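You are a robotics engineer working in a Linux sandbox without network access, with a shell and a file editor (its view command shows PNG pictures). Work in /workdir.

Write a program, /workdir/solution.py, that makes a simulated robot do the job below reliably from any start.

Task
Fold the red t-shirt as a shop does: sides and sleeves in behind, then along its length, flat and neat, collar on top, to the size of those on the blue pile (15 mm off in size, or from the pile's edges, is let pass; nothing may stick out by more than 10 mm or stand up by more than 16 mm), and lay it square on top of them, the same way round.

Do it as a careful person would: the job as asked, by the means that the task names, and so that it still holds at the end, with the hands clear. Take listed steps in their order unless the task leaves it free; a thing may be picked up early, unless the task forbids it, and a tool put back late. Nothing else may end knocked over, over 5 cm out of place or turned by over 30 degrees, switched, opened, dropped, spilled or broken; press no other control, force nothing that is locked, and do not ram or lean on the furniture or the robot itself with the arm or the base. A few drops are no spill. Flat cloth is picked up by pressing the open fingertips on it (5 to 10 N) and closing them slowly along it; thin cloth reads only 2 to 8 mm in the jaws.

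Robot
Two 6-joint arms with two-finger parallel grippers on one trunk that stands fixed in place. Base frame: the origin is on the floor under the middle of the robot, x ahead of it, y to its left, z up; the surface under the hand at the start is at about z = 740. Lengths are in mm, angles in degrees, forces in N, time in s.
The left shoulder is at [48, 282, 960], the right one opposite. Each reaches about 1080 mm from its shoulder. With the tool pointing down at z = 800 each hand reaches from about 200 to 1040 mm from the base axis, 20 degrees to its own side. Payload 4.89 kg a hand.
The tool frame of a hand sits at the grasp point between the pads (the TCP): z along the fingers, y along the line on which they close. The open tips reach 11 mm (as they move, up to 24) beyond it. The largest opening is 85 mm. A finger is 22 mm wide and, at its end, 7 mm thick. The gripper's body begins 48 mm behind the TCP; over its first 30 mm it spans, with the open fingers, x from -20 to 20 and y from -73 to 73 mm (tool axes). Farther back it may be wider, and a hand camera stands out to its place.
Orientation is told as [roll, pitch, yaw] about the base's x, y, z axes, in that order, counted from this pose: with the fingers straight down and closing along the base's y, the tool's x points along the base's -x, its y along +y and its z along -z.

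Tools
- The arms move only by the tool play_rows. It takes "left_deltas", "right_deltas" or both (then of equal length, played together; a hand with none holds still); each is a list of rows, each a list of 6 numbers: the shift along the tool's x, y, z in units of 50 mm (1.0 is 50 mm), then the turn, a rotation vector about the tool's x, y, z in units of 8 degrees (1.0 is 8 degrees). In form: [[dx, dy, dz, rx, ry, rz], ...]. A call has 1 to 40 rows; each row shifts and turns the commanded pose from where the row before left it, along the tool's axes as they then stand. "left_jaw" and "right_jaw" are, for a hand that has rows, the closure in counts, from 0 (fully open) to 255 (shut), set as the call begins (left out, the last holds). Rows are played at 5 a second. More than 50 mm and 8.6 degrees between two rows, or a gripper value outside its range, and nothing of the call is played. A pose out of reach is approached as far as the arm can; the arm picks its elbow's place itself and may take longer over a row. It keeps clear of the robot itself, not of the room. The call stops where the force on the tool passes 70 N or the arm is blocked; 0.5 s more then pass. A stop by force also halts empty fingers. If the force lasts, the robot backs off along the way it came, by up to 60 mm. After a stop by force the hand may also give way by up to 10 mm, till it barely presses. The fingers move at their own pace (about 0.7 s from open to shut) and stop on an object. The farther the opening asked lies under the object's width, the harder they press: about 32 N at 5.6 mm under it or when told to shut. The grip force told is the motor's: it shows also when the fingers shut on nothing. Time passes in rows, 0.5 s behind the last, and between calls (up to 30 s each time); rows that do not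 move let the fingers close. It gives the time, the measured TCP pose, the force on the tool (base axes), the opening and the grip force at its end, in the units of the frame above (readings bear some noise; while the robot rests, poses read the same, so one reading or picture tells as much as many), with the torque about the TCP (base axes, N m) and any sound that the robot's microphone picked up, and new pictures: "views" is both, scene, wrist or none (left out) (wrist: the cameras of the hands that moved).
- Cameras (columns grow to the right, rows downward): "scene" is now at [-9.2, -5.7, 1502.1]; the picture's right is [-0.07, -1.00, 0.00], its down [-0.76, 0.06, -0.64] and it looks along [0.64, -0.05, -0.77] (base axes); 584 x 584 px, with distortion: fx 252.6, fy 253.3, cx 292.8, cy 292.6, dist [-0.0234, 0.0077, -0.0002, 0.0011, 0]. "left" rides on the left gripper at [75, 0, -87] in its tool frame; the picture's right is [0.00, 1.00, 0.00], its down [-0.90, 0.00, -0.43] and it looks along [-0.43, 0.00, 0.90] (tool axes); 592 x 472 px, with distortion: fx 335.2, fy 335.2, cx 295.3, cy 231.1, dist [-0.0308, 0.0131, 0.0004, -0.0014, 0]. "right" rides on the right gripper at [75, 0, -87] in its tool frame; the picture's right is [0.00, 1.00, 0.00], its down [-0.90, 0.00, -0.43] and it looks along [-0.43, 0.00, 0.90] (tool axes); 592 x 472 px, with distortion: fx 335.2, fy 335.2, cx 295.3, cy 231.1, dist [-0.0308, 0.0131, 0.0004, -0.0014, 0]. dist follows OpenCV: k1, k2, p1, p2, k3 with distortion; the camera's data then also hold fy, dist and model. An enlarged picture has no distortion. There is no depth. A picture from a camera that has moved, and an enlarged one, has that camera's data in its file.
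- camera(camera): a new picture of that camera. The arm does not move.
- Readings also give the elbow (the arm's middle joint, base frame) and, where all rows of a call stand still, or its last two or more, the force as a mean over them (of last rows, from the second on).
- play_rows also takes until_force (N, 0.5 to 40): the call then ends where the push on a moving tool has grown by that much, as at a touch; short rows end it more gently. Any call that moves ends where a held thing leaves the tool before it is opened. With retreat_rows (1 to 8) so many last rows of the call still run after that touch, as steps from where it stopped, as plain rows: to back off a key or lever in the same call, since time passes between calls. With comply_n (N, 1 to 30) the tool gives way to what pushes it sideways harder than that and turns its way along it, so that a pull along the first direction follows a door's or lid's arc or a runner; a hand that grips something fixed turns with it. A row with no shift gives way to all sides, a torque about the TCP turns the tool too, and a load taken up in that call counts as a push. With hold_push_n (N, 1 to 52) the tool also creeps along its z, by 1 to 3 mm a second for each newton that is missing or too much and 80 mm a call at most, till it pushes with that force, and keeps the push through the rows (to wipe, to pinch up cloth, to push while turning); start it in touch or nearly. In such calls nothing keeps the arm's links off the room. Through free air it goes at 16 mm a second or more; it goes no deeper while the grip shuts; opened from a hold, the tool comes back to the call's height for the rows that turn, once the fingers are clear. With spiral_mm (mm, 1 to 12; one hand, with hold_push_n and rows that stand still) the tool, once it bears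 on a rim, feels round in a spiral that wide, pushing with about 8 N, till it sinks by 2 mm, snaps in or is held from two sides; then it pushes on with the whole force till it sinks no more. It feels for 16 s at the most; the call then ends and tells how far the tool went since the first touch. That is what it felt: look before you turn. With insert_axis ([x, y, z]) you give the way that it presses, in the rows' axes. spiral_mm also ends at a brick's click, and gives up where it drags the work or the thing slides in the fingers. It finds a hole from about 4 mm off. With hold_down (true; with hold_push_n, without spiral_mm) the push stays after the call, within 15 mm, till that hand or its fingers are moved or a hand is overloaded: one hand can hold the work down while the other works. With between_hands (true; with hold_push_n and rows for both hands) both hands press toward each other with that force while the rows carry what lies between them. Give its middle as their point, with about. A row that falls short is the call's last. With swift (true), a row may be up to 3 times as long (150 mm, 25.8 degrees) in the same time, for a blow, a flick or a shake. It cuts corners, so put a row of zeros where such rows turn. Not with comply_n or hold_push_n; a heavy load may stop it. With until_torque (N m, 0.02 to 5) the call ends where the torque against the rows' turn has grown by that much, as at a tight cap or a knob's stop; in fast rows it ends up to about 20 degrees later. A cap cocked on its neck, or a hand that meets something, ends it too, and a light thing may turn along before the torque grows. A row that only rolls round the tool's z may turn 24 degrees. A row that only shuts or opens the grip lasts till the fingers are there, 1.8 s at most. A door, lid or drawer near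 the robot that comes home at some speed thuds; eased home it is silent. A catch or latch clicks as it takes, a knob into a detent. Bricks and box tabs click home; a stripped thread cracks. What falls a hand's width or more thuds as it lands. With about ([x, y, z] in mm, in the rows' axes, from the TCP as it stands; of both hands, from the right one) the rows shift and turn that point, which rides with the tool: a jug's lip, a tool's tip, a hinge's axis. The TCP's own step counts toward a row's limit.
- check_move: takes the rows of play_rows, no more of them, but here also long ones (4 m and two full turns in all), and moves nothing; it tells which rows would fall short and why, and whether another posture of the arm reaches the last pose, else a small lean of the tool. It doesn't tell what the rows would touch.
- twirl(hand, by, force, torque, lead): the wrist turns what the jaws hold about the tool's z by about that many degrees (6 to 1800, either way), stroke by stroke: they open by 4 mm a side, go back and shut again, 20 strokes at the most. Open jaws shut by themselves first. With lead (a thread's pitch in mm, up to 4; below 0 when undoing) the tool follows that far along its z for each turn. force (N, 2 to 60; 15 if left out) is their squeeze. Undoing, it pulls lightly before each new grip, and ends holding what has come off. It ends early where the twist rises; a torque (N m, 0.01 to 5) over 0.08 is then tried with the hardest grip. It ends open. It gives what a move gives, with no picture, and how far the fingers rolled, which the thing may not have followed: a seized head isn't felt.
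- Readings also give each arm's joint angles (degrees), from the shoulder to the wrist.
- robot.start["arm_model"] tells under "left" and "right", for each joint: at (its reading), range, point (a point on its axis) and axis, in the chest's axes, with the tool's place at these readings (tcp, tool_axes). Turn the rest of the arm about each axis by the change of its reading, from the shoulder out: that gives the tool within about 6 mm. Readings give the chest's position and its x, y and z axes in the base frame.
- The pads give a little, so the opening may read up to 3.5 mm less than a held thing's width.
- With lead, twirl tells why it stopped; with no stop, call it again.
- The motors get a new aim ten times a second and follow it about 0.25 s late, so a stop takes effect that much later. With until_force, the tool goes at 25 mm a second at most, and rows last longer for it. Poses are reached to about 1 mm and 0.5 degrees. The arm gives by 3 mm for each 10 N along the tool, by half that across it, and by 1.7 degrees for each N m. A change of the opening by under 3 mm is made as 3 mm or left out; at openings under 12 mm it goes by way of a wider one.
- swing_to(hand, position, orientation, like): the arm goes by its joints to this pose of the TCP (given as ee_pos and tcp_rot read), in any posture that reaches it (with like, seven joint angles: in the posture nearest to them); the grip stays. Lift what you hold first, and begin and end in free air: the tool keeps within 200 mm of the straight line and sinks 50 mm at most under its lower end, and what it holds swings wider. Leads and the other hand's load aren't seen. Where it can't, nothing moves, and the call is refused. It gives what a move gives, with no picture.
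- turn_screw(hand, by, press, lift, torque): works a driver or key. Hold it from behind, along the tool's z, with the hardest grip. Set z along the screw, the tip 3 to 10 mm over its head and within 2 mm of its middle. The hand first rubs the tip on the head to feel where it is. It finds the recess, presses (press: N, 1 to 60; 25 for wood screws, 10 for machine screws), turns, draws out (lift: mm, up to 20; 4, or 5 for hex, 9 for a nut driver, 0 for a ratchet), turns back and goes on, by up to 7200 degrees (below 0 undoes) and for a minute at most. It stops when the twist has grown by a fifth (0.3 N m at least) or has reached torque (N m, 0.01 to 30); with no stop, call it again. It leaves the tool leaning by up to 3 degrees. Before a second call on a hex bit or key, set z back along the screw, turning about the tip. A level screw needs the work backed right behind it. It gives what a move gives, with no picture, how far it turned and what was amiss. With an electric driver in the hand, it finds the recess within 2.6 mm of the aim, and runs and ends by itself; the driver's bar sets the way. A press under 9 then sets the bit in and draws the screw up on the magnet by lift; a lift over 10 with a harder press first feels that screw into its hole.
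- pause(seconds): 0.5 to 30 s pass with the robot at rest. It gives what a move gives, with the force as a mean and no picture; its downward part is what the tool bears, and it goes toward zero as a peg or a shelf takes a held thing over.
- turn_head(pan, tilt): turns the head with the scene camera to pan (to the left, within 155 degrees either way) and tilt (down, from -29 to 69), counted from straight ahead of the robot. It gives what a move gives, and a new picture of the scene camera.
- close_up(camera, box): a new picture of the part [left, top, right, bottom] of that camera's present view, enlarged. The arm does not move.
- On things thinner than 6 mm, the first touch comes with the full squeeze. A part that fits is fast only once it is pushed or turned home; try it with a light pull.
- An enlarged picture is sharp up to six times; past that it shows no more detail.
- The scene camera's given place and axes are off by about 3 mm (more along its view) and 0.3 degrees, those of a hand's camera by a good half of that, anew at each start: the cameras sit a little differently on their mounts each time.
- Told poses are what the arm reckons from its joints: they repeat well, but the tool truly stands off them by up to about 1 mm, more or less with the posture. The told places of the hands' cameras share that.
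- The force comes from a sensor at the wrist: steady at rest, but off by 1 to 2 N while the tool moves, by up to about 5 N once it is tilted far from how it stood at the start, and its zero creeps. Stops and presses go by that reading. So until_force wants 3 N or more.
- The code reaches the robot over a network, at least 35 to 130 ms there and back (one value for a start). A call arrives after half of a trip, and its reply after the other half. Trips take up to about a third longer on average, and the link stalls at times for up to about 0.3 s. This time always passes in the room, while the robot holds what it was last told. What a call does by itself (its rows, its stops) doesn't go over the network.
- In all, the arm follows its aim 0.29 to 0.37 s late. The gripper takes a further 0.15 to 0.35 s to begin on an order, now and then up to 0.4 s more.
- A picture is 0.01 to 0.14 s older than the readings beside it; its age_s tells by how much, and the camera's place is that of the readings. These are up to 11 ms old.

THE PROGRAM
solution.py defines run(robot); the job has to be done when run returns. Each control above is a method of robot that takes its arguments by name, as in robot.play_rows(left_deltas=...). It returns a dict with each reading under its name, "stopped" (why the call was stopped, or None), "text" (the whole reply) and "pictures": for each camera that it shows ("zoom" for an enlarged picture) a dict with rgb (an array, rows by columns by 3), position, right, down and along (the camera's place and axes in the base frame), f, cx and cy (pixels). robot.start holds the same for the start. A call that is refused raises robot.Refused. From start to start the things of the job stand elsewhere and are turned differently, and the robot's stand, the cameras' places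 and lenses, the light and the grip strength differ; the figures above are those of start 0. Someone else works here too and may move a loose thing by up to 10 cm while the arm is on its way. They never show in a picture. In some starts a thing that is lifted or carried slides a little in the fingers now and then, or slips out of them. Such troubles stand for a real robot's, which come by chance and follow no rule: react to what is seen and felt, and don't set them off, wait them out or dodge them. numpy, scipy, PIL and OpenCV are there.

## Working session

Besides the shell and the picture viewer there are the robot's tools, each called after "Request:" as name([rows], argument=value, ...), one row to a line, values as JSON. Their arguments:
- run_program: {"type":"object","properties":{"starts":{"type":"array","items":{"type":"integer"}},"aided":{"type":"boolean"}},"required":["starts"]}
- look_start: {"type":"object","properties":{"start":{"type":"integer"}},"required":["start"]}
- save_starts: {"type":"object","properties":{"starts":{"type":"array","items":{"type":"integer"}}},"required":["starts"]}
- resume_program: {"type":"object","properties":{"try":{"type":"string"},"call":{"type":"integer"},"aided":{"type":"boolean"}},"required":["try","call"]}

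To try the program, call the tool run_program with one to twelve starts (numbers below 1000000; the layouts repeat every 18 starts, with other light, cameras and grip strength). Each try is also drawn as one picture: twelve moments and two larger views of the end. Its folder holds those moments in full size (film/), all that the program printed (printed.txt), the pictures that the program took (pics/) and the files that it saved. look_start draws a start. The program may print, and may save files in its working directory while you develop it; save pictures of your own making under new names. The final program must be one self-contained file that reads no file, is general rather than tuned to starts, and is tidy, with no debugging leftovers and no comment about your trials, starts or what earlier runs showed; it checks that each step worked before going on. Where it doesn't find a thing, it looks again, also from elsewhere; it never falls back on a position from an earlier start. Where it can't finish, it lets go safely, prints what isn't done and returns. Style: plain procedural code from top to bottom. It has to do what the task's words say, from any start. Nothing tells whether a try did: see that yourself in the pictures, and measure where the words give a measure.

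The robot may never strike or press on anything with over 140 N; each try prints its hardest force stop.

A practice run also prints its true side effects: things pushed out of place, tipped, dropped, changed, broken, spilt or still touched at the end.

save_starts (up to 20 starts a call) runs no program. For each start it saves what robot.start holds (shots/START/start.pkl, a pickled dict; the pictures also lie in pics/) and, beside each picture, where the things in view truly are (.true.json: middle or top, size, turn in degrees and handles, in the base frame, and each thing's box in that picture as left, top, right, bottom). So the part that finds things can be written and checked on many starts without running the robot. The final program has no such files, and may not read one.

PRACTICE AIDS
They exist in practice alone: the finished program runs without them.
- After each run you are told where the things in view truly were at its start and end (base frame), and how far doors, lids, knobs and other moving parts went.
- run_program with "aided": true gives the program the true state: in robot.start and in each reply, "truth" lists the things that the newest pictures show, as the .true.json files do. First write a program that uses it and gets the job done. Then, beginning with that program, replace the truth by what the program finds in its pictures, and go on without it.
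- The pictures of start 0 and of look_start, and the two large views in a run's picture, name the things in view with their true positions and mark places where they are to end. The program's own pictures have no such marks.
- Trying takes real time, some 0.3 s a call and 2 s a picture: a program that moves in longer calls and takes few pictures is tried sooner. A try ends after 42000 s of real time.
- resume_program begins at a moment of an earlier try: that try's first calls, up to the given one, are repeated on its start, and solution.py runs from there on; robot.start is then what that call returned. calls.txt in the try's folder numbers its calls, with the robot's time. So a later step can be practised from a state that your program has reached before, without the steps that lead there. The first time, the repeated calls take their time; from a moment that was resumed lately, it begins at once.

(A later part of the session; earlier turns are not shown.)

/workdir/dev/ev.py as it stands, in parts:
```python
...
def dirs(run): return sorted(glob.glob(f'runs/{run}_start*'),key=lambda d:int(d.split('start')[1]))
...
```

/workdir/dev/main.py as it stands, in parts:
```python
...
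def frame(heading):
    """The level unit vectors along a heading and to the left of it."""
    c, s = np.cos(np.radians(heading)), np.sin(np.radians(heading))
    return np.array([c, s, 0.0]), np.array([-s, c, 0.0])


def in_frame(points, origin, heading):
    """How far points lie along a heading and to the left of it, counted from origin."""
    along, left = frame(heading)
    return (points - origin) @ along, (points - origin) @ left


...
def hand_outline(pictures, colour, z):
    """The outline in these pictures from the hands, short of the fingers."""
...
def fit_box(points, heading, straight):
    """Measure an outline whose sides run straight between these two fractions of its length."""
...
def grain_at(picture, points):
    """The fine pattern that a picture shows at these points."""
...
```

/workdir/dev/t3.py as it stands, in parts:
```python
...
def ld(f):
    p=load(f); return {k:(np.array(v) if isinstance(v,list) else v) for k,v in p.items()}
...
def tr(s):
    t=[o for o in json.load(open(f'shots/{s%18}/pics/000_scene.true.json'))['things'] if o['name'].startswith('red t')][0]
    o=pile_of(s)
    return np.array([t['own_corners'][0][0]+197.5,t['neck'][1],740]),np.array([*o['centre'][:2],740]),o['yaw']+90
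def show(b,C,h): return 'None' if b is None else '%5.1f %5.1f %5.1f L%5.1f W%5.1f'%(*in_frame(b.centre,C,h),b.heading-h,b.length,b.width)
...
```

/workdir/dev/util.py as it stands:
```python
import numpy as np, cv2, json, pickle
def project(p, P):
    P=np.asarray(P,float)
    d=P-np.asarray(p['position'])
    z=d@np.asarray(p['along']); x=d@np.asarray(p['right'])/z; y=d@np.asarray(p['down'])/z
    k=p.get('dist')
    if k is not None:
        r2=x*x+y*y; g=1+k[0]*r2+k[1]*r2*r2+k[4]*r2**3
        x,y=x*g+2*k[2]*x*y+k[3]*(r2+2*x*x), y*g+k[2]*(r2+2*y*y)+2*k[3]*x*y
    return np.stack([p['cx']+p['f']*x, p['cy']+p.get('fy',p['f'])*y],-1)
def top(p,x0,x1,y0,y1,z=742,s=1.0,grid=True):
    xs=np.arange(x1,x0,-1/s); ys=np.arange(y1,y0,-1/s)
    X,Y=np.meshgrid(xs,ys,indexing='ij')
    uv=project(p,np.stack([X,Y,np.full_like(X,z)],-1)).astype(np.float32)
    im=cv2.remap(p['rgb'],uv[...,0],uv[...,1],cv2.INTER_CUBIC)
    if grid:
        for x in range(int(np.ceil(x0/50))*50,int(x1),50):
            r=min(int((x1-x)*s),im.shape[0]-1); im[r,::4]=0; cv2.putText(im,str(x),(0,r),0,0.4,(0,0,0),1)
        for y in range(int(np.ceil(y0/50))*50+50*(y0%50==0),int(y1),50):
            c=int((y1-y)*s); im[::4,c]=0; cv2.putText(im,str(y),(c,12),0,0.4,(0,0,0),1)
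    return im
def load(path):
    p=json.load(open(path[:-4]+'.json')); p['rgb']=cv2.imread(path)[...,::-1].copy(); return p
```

```bash
cd /workdir; grep -v "^run  \|TRUTH" runs/012_start135/log.txt | cut -c1-420 | head -150 | grep -v "_torque\|_force\|_opening\|chest\|head pan\|_elbow"
```

```text
time: 5.7
left_ee_pos: [616.1, -292.4, 980.5]
left_tcp_rot: [26.5, -18.5, -107.0]
left_joint angles: [42.5, 46.1, 0.0, 61.9, 139.8, 86.3, -59.1]
right_ee_pos: [598.2, -417.9, 980.2]
right_tcp_rot: [-26.4, -18.4, 90.8]
right_joint angles: [-26.8, 0.2, 0.0, 125.4, 142.9, 62.8, -109.1]
left joints allow a turn about the tool's z of: [110.0, -230.0]
right joints allow a turn about the tool's z of: [280.0, -60.0]
498 -340 -8 24 right hand would fall short: row 2, 3, 4 (row 2: the arm would meet the robot's body; short by 10.0 mm and 1.0 degrees; another posture of the arm reaches the last pose)
498 -340 -8 20 every row is in reach
498 -340 -8 16 every row is in reach
498 -340 -8 12 every row is in reach
497 -349 4 24 right hand would fall short: row 3, 4 (row 3: the arm would meet the robot's body; short by 11.0 mm and 2.0 degrees; another posture of the arm reaches the last pose)
497 -349 4 20 every row is in reach
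497 -349 4 16 every row is in reach
497 -349 4 12 every row is in reach
495 -287 -10 24 right hand would fall short: row 2, 3, 4 (row 2: the arm would meet the robot's body; short by 6.0 mm and 1.0 degrees; another posture of the arm reaches the last pose)
495 -287 -10 20 every row is in reach
495 -287 -10 16 every row is in reach
495 -287 -10 12 every row is in reach
500 -292 -3 24 right hand would fall short: row 3, 4 (row 3: the arm would meet the robot's body; short by 15.0 mm and 3.0 degrees; another posture of the arm reaches the last pose)
500 -292 -3 20 every row is in reach
500 -292 -3 16 every row is in reach
500 -292 -3 12 every row is in reach
504 -330 -2 24 right hand would fall short: row 3, 4 (row 3: the arm would meet the robot's body; short by 14.0 mm and 3.0 degrees; another posture of the arm reaches the last pose)
504 -330 -2 20 every row is in reach
504 -330 -2 16 every row is in reach
504 -330 -2 12 every row is in reach
480 -330 0 24 right hand would fall short: row 2, 3, 4, 5 (row 2: the arm would meet the robot's body; short by 16.0 mm and 2.0 degrees; another posture of the arm reaches the last pose)
480 -330 0 20 right hand would fall short: row 3, 4 (row 3: the arm would meet the robot's body; short by 13.0 mm and 3.0 degrees; another posture of the arm reaches the last pose)
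480 -330 0 16 every row is in reach
480 -330 0 12 every row is in reach
84 80 22 time: 9.9
left_ee_pos: [482.3, -276.7, 883.1]
left_tcp_rot: [22.7, -13.5, -103.7]
left_joint angles: [50.3, 42.1, 0.0, 81.9, 150.0, 93.2, -51.4]
right_ee_pos: [466.1, -396.6, 882.2]
right_tcp_rot: [-22.8, -13.7, 87.7]
right_joint angles: [-30.2, -7.9, 0.0, 149.6, 156.7, 68.0, -112.2]
left joints allow a turn about the tool's z of: [120.0, -220.0]
right joints allow a turn about the tool's z of: [280.0, -60.0]
38 32 20 time: 11.2
left_ee_pos: [436.5, -274.4, 834.4]
left_tcp_rot: [20.3, -6.6, -100.4]
left_joint angles: [54.7, 44.6, 0.0, 82.3, 146.1, 99.6, -46.1]
right_ee_pos: [420.7, -387.1, 835.5]
right_tcp_rot: [-20.0, -6.5, 84.3]
right_joint angles: [-25.7, -3.7, 0.0, 157.5, 170.8, 77.5, -107.0]
left joints allow a turn about the tool's z of: [130.0, -220.0]
right joints allow a turn about the tool's z of: [280.0, -60.0]
26 16 20 time: 12.2
left_ee_pos: [425.3, -274.0, 820.2]
left_tcp_rot: [19.8, -2.3, -98.8]
left_joint angles: [56.4, 46.1, 0.0, 80.3, 141.7, 103.0, -43.7]
right_ee_pos: [410.6, -383.0, 820.4]
right_tcp_rot: [-19.9, -2.6, 83.2]
right_joint angles: [-22.0, 1.1, 0.0, 159.3, 179.1, 82.5, -103.5]
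left joints allow a turn about the tool's z of: [130.0, -210.0]
right joints allow a turn about the tool's z of: [270.0, -70.0]
23 25 20 time: 13.1
left_ee_pos: [421.8, -273.9, 828.1]
left_tcp_rot: [20.2, -2.8, -98.8]
left_joint angles: [56.6, 45.2, 0.0, 81.0, 142.1, 103.0, -43.5]
right_ee_pos: [410.8, -383.0, 820.8]
right_tcp_rot: [-19.9, -2.7, 83.2]
right_joint angles: [-22.0, 1.0, 0.0, 159.3, 178.9, 82.4, -103.5]
right hand out of reach, approached as far as the arm can: row 1 (row 1: the arm would meet the robot's body; short by 9.0 mm and 0.0 degrees)
left joints allow a turn about the tool's z of: [130.0, -210.0]
right joints allow a turn about the tool's z of: [270.0, -70.0]
-15 25 8 time: 14.2
left_ee_pos: [388.3, -269.1, 830.5]
left_tcp_rot: [8.2, -2.5, -98.3]
left_joint angles: [55.8, 43.7, 0.0, 78.8, 129.8, 94.4, -42.6]
right_ee_pos: [373.1, -377.7, 829.5]
right_tcp_rot: [-8.1, -3.0, 82.3]
```

```bash
cd /workdir; python3 dev/prof.py 010; cat dev/v10.py | head -30; python3 dev/prof.py 009; head -8 dev/v9.py
```

```text
124 (A,None,62,28,16)          strip 177 176 179 177 178 | packet 172 172 181 188 | box -102 101  -98  91 W189 | hem 186>183 top 20>35
125 (A,None,55,32,20)          strip 171 170 167 168 169 | packet 164 168 175 178 | box  -96 101  -92  87 W180 | hem 179>168 top 21>31
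126 (D,None,62,32,20)          strip 173 171 172 173 174 | packet 168 168 177 180 | box -102  98  -92  91 W183 | hem 184>173 top 23>32
127 (A,None,62,32,18)          strip 173 172 169 169 170 | packet 165 164 171 171 | box  -99 101  -81  93 W173 | hem 180>171 top 21>36
128 (A,((55,135),0),62,28,16)  strip 176 176 180 180 180 | packet 172 175 183 186 | box  -98 102  -92  95 W187 | hem 184>187 top 21>32
129 (D,((55,135),0),62,28,16)  strip 167 167 169 166 164 | packet 166 163 168 167 | box -101 101  -88  82 W169 | hem 178>169 top 24>37
130 (A,((55,135),-4),55,32,20) strip 172 171 167 168 169 | packet 164 166 174 174 | box  -98 103  -89  88 W177 | hem 180>180 top 21>33
131 (D,((55,135),-4),62,32,20) strip 177 176 175 175 175 | packet 175 174 176 177 | box -107 101  -89  92 W181 | hem 185>179 top 24>36
132 (A,((50,70,130,150),0),62,28,16) strip 167 168 168 166 164 | packet 166 167 178 181 | box  -94 105  -99  84 W184 | hem 177>177 top 22>31
133 (D,((50,70,130,150),0),62,28,16) strip 163 161 163 163 165 | packet 162 164 168 169 | box  -98 103  -86  84 W170 | hem 176>174 top 23>32
134 (A,((50,70,130,150),-4),55,32,20) incomplete
135 (D,((50,70,130,150),-4),62,32,20) strip 171 173 175 171 173 | packet 172 174 178 179 | box -101 106  -92  94 W186 | hem 182>172 top 24>30
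ARCS = dict(A=((-0.28,0.8,0),(0,0.92,0),(0.175,0.785,0),(0.58,0.436,17),(0.872,0.145,35),(1,0.064,35)), D=ARC)
# arc, crease, span, inset, toe
S2, S4 = (55, 135), (50, 70, 130, 150)
VAR = {124: ('A',None,62,28,16), 125: ('A',None,55,32,20), 126: ('D',None,62,32,20), 127: ('A',None,62,32,18),
       128: ('A',(S2,0),62,28,16), 129: ('D',(S2,0),62,28,16), 130: ('A',(S2,-4),55,32,20), 131: ('D',(S2,-4),62,32,20),
       132: ('A',(S4,0),62,28,16), 133: ('D',(S4,0),62,28,16), 134: ('A',(S4,-4),55,32,20), 135: ('D',(S4,-4),62,32,20)}
_height_of = height_of
def height_of(box, pictures):
    z = _height_of(box, pictures); log('HEIGHT', z); return 38
def side_view(robot, pile, tag):
    A, B = frame(pile.heading); P = pile.centre + UP * pile.height
    R = tip_pose(P, pile.heading - 90, (B, 45))[1]
    robot.tag = tag
    move(robot, [[(P + B * 330 + UP * 150 - R @ HAND_CAMERA, R), view_pose(pile.centre - B * 80, pile.heading, pile.height + 400)]], views='wrist')
    robot.tag = None
def run(robot):
    global ARC, CREASE, HALF, SPAN, INSET, TOE_IN, WIPE, NARROW
    sid = IDS[tuple(robot.start['left_ee_pos'])]
    arc, CREASE, SPAN, INSET, TOE_IN = VAR.get(sid, VAR[124]); ARC = ARCS[arc]; HALF = dict(A=5, D=3)[arc]; WIPE = True
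    NARROW = 10 if CREASE else 8
    log('variant', sid, str(VAR.get(sid)).replace(' ', '').replace("'", ''))
    robot = Proxy(robot)
    _run(robot)
    try:
        if 'inspect' in robot.count: side_view(robot, LASTOF['follow_pile'], 'side')
    except Exception as e: log('dev', e)
112 (0.7, 62, 25, 15, 1)       strip 168 168 165 165 167 | packet 162 166 178 189 | box  -98 102 -103  87 W190 | hem 175>191 top 23>33
113 (0.7, 55, 25, 15, 0)       strip 174 171 169 169 169 | packet 169 171 177 178 | box -108  96  -88  94 W182 | hem 182>186 top 23>36
114 (0.7, 48, 25, 15, 1)       strip 172 170 170 172 171 | packet 166 171 182 185 | box -103  99  -88 100 W188 | hem 180>189 top 24>35
115 (0.7, 55, 18, 10, 1)       strip 175 174 168 169 170 | packet 172 176 191 198 | box -101 102  -99 100 W199 | hem 180>206 top 22>35
116 (0.7, 55, 32, 15, 1)       strip 168 168 165 165 167 | packet 162 164 179 185 | box -101 100  -97  90 W187 | hem 176>175 top 22>30
117 (0.7, 48, 32, 20, 0)       strip 175 172 168 170 171 | packet 166 170 176 178 | box -100 103  -88  92 W180 | hem 180>178 top 22>36
118 (1.1, 62, 32, 10, 0)       strip 171 171 169 170 171 | packet 164 167 176 183 | box -101 102  -82 102 W184 | hem 178>192 top 22>34
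119 (1.1, 55, 25, 20, 1)       strip 174 173 165 166 167 | packet 166 172 184 191 | box -101 100 -100  93 W193 | hem 178>176 top 23>30
120 (1.1, 48, 18, 15, 0) incomplete
121 (0.3, 48, 25, 10, 0)       strip 177 176 174 173 174 | packet 174 178 187 181 | box -102 101  -90 100 W190 | hem 186>193 top 21>35
122 (0.3, 55, 38, 20, 1)       strip 175 174 176 176 177 | packet 169 172 181 183 | box -103 101  -90  95 W185 | hem 183>190 top 24>34
123 (0.3, 62, 18, 15, 1)       strip 171 169 167 168 168 | packet 170 171 178 189 | box  -93 104 -102  89 W191 | hem 182>187 top 23>34
# taper, span, inset, toe, wipe
VAR = {112: (0.7,62,25,15,1), 113: (0.7,55,25,15,0), 114: (0.7,48,25,15,1), 115: (0.7,55,18,10,1), 116: (0.7,55,32,15,1), 117: (0.7,48,32,20,0),
       118: (1.1,62,32,10,0), 119: (1.1,55,25,20,1), 120: (1.1,48,18,15,0), 121: (0.3,48,25,10,0), 122: (0.3,55,38,20,1), 123: (0.3,62,18,15,1)}
_parallax = parallax_level
def parallax_level(pictures, heading):
    z = _parallax(pictures, heading); log('PARALLAX', z); return z and 772.0
def side_view(robot, pile, tag):
    A, B = frame(pile.heading); P = pile.centre + UP * pile.height
```

```bash
cd /workdir; grep -h "stop=" runs/011_*/log.txt runs/010_*/log.txt | grep -v "stop=None" | cut -c1-260; grep -B4 "stop=[^N]" runs/010_start134/log.txt | cut -c1-220; grep "^pat" runs/011_start130/log.txt | cut -c1-200; python3 dev/hmap.py 011 inspect2_right side2_right
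```

```text
crease         t=39.0 real=950 stop=stopped in row 1 (left hand): the held thing left the tool; the commanded pose is now the measured one l [653.8, 222.1, 788.0] [0.3, 0.6, -25.0] F[-0.4, -0.7, -0.1] o32.8 | r [582.3, 66.3, 785.8] [0.0, 0.1, -24.6] F[0.6, -0.
measurestrip1  t=32.6 real=843 stop=None l [723.5, 178.3, 933.5] [0.1, -0.1, 64.8] F[-0.2, -0.7, 0.0] o20.0 | r [621.2, -40.8, 933.4] [0.4, -0.1, 64.9] F[0.1, 0.3, -0.5] o20.4
RESULT measure_strip Box(663.8 54.5 h65.2 L394.5 W165.5 H0.0)
crease         t=35.8 real=850 stop=None l [653.9, 221.2, 824.4] [-0.1, 0.1, -24.9] F[0.1, -0.4, 0.0] o33.2 | r [583.4, 67.1, 823.5] [-0.2, 0.0, -24.7] F[0.2, -0.1, 0.1] o33.6
crease         t=38.0 real=907 stop=None l [654.7, 220.3, 766.7] [-0.1, -0.5, -24.9] F[-2.5, -0.6, 15.0] o30.8 | r [583.2, 67.5, 767.9] [0.2, -0.3, -25.1] F[-1.5, -1.3, 16.8] o32.4
crease         t=39.0 real=950 stop=stopped in row 1 (left hand): the held thing left the tool; the commanded pose is now the measured one l [653.8, 222.1, 788.0] [0.3, 0.6, -25.0] F[-0.4, -0.7, -0.1] o32.8 | r [582.3, 6
pats           t=69.0 real=1872 stop=None l [532.6, -167.5, 955.3] [0.0, -0.1, -88.7] F[0.7, -0.4, 0.5] o50.4 | r [537.0, -304.1, 955.7] [0.2, 0.2, 91.3] F[0.1, 0.2, 0.1] o50.4
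pats           t=70.7 real=1900 stop=None l [570.0, -194.6, 813.2] [0.0, -14.9, -88.7] F[2.3, -0.3, 1.1] o50.4 | r [572.0, -276.3, 812.5] [0.1, -14.6, 91.4] F[-0.1, 0.6, 1.8] o50.4
pats           t=71.8 real=1962 stop=None l [570.5, -195.7, 809.5] [-0.1, -14.8, -88.7] F[0.7, 2.4, 8.1] o50.7 | r [572.3, -275.3, 810.4] [0.0, -14.4, 91.4] F[-1.0, -1.5, 8.3] o50.4
pats           t=72.8 real=2005 stop=None l [568.4, -194.5, 850.6] [0.3, -14.6, -88.8] F[1.6, 0.3, 0.3] o50.4 | r [570.5, -275.8, 850.6] [-0.2, -15.0, 91.5] F[-0.3, 0.0, -0.8] o50.4
pat0           t=74.3 real=2016 stop=None l [568.9, -167.5, 905.5] [-0.2, 0.1, -88.7] F[0.6, -0.4, 0.1] o50.4 | r [572.3, -302.9, 905.5] [0.0, 0.0, 91.0] F[0.2, 0.2, -0.5] o50.4
pats           t=75.7 real=2039 stop=None l [549.9, -164.8, 813.1] [0.2, -3.1, -88.8] F[0.8, 0.3, 1.4] o50.4 | r [552.3, -307.4, 813.3] [-0.1, -2.8, 91.5] F[-0.1, -0.2, 0.5] o50.4
pats           t=76.8 real=2098 stop=None l [549.8, -164.5, 809.5] [0.2, -3.2, -88.8] F[0.7, 0.4, 5.9] o50.4 | r [552.3, -306.9, 808.5] [-0.2, -2.8, 91.5] F[-0.7, -0.6, 9.6] o50.7
pats           t=77.8 real=2138 stop=None l [548.3, -164.1, 852.3] [0.0, -2.6, -88.3] F[1.0, 0.2, 1.0] o50.4 | r [551.9, -307.5, 850.9] [0.1, -2.8, 91.5] F[0.0, 0.1, -0.7] o50.4
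pat1           t=79.3 real=2153 stop=None l [549.5, -167.6, 905.2] [-0.3, -0.2, -88.9] F[0.0, -0.2, -0.5] o50.4 | r [552.2, -303.5, 905.1] [0.2, -0.3, 91.3] F[0.0, 0.2, -1.0] o50.4
pats           t=81.0 real=2180 stop=None l [499.4, -165.5, 813.2] [0.2, -3.1, -88.3] F[1.1, -0.2, 1.5] o50.4 | r [501.8, -307.9, 813.7] [0.1, -2.9, 91.4] F[-0.3, 0.4, 0.8] o50.4
pats           t=82.2 real=2229 stop=None l [499.4, -165.8, 809.8] [0.2, -3.1, -88.4] F[0.9, 0.6, 6.5] o50.7 | r [502.4, -307.5, 809.3] [0.0, -2.9, 91.4] F[0.0, 0.1, 5.1] o50.4
pats           t=83.1 real=2258 stop=None l [498.3, -165.7, 851.8] [0.2, -3.1, -88.9] F[0.1, 0.3, 0.0] o50.4 | r [501.6, -308.0, 853.1] [0.0, -2.9, 91.4] F[-0.5, 0.1, -0.9] o50.4
pat2           t=84.6 real=2271 stop=None l [499.3, -168.8, 905.4] [-0.2, 0.0, -88.9] F[0.9, 0.1, 0.1] o50.4 | r [502.7, -304.6, 905.3] [0.0, -0.1, 91.0] F[0.1, -0.1, -1.3] o50.4
pats           t=86.0 real=2274 stop=None l [534.2, -167.3, 954.7] [0.1, 0.0, -88.4] F[0.3, 0.0, 0.2] o50.4 | r [536.8, -304.2, 954.5] [0.0, -0.1, 91.6] F[0.1, 0.0, -0.8] o50.4
```

View /workdir/dev/t.png

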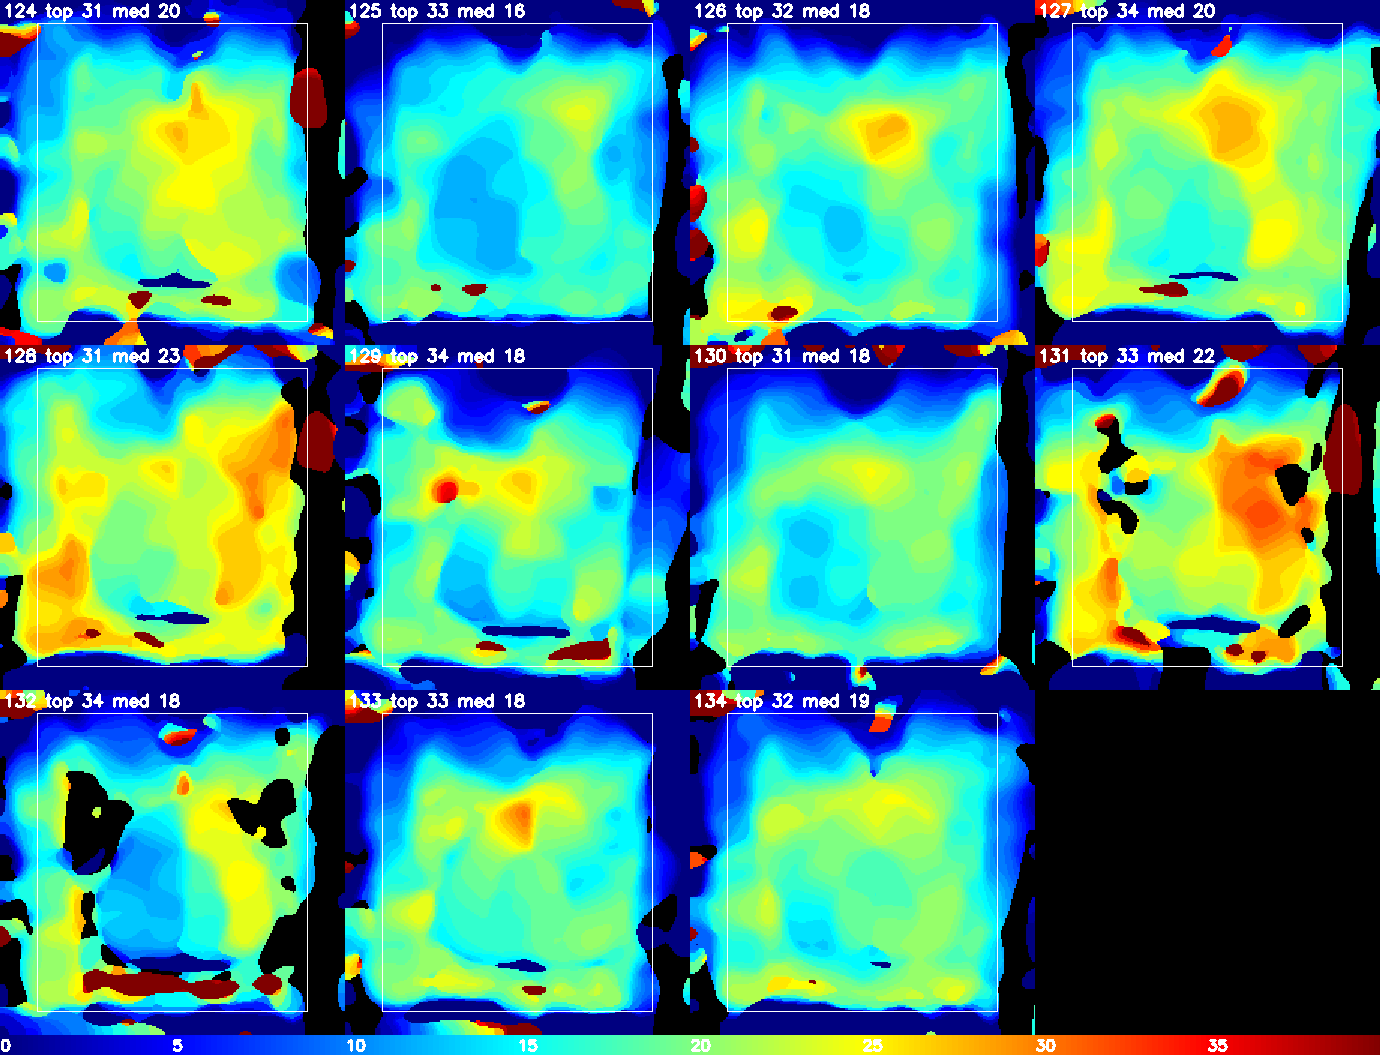

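```bash
cd /workdir; cat > dev/t21.py <<'E'
from t3 import *
def hz(c,ps,lo,hi):
    grid=np.moveaxis(np.mgrid[-51:52:3,-51:52:3,lo:hi],0,-1)
    a,b=(grain_at(p,c+grid).reshape(-1,hi-lo) for p in ps)
    m=(a*b).sum(0)/(np.linalg.norm(a,axis=0)*np.linalg.norm(b,axis=0)+1e-6); return lo+m.argmax(),m.max()
E=[]
for run in ('009','010','011'):
  for d in dirs(run):
    s=int(d.split('start')[1]); C,P,psi=tr(s)
    try: ps=[ld(f'{d}/my_measurepile{k}_right.png') for k in (1,2)]
    except FileNotFoundError: continue
    h,m=hz(P,ps,0,120); t,m2=hz(P+frame(psi)[0]*150,ps,-30,30)
    a=fit_box(hand_outline(ps,'blue',740+h-4),psi,(.25,.8)); b=fit_box(hand_outline(ps,'blue',740+32),psi,(.25,.8))
    print(run,s,h,'%.2f'%m,t,'%.2f'%m2,show(a,P,psi),'|',show(b,P,psi))
    E.append([h,t,h-t,*in_frame(a.centre,P,psi),a.heading-psi,a.length,a.width,*in_frame(b.centre,P,psi),b.length,b.width])
print(np.mean(E,0).round(1),np.std(E,0).round(1),sep='\n')
E
python3 dev/t21.py
```

```text
009 112 29 0.96 -4 0.84  -1.0  -3.0   0.1 L194.8 W171.1 |  -1.0  -3.1   0.2 L191.4 W166.1
009 113 38 0.83 1 0.92  -4.9  -0.3   0.1 L191.8 W169.1 |  -5.0  -0.1   0.1 L192.8 W170.1
009 114 36 0.88 -1 0.87  -2.7   0.4   0.0 L191.2 W169.0 |  -2.7   0.4   0.0 L191.2 W169.0
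009 115 40 0.91 2 0.83  -0.4  -0.6  -0.5 L192.1 W169.1 |  -0.3  -0.3  -0.4 L194.1 W171.3
009 116 31 0.88 -7 0.80  -1.0   0.2  -0.6 L194.7 W171.2 |  -0.9  -0.1  -0.4 L192.4 W167.6
009 117 37 0.94 17 0.84  -0.9  -1.7   0.6 L192.8 W170.6 |  -0.9  -1.7   0.6 L193.3 W170.9
009 118 38 0.85 2 0.81  -2.6   0.1  -0.1 L192.5 W168.8 |  -2.6   0.2  -0.1 L193.4 W170.0
009 119 31 0.96 -6 0.81  -1.7   0.5  -0.6 L196.7 W173.6 |  -1.7   0.5  -0.5 L194.4 W169.9
009 120 37 0.88 4 0.85  -1.0  -0.6  -0.0 L191.8 W169.1 |  -1.0  -0.5  -0.0 L192.3 W169.7
009 121 36 0.95 -4 0.90  -1.8  -1.1  -0.4 L192.5 W170.8 |  -1.8  -1.1  -0.4 L192.5 W170.8
009 122 38 0.95 6 0.87  -0.7  -0.1  -0.5 L191.8 W169.0 |  -0.7  -0.0  -0.5 L192.7 W170.1
009 123 36 0.92 5 0.93   0.9  -1.6   0.6 L190.6 W169.0 |   0.9  -1.6   0.6 L190.6 W169.0
010 124 39 0.93 14 0.85  -1.6  -1.7  -0.2 L191.7 W168.5 |  -1.6  -1.5  -0.2 L193.2 W170.1
010 125 33 0.93 0 0.80  -0.1   0.2  -0.0 L191.3 W168.9 |  -0.1   0.1  -0.0 L189.9 W166.8
010 126 34 0.95 4 0.87  -2.8   0.4  -0.4 L192.6 W170.5 |  -2.8   0.2  -0.4 L191.6 W169.3
010 127 37 0.94 -4 0.81  -0.4  -0.1  -0.2 L192.8 W169.3 |  -0.4  -0.1  -0.2 L193.3 W169.8
010 128 40 0.90 6 0.77   1.5  -0.7  -0.5 L191.4 W168.4 |   1.6  -0.4  -0.5 L193.3 W170.8
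010 129 36 0.93 1 0.91  -2.9  -1.2  -0.1 L191.3 W168.7 |  -2.9  -1.2  -0.1 L191.3 W168.7
010 130 34 0.96 2 0.91  -0.8   0.1   0.5 L192.4 W169.4 |  -0.7   0.1   0.5 L191.4 W168.1
010 131 41 0.92 10 0.93  -2.4   0.9  -0.2 L191.5 W169.0 |  -2.3   1.1  -0.1 L194.0 W171.8
010 132 35 0.84 1 0.77   1.0  -2.6   0.1 L192.1 W169.3 |   1.0  -2.7   0.1 L191.6 W168.8
010 133 36 0.95 2 0.87  -0.5  -3.1  -0.9 L191.0 W168.4 |  -0.5  -3.1  -0.9 L191.0 W168.4
010 134 35 0.95 0 0.80   1.3  -3.1  -0.4 L193.0 W169.0 |   1.3  -3.2  -0.4 L192.5 W168.4
010 135 38 0.90 19 0.83  -1.4  -1.0   0.2 L190.7 W168.5 |  -1.4  -0.9   0.3 L191.7 W169.7
011 124 39 0.93 12 0.86  -1.9  -1.8  -0.1 L191.3 W168.5 |  -1.9  -1.6  -0.1 L192.7 W170.1
011 125 32 0.93 0 0.81   0.4   0.2   0.1 L192.3 W169.2 |   0.3   0.1   0.1 L190.3 W166.5
011 126 34 0.95 3 0.87  -2.8   0.5  -0.2 L192.8 W171.0 |  -2.9   0.2  -0.3 L191.8 W169.6
011 127 37 0.95 -3 0.81  -0.2  -0.2  -0.1 L193.0 W169.2 |  -0.2  -0.1  -0.1 L193.5 W169.8
011 128 40 0.89 6 0.82   1.3  -0.8  -0.5 L190.9 W168.4 |   1.4  -0.3  -0.5 L192.9 W170.2
011 129 36 0.92 2 0.90  -2.9  -1.4  -0.0 L192.4 W168.7 |  -2.9  -1.4  -0.0 L192.4 W168.7
011 130 34 0.95 3 0.90  -0.5   0.3   0.3 L192.8 W169.1 |  -0.5   0.1   0.3 L191.8 W167.9
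011 131 40 0.92 9 0.92  -2.3   0.4  -0.1 L191.3 W169.2 |  -2.2   0.6   0.0 L193.4 W171.5
011 132 36 0.85 2 0.83   1.3  -2.7   0.2 L191.9 W168.8 |   1.3  -2.7   0.2 L191.9 W168.8
011 133 35 0.95 -1 0.87  -0.5  -3.1  -0.9 L192.5 W169.2 |  -0.5  -3.1  -0.9 L192.0 W168.5
011 134 35 0.95 -1 0.80   1.1  -3.2  -0.3 L193.4 W169.0 |   1.1  -3.3  -0.3 L192.9 W168.4
011 135 37 0.90 16 0.85  -0.9  -1.1   0.4 L191.8 W168.8 |  -0.9  -1.1   0.4 L192.3 W169.4
[ 3.610e+01  3.300e+00  3.280e+01 -1.000e+00 -9.000e-01 -1.000e-01
  1.923e+02  1.694e+02 -1.000e+00 -9.000e-01  1.923e+02  1.693e+02]
[2.7 6.2 5.1 1.5 1.2 0.4 1.2 1.1 1.5 1.3 1.  1.3]
```

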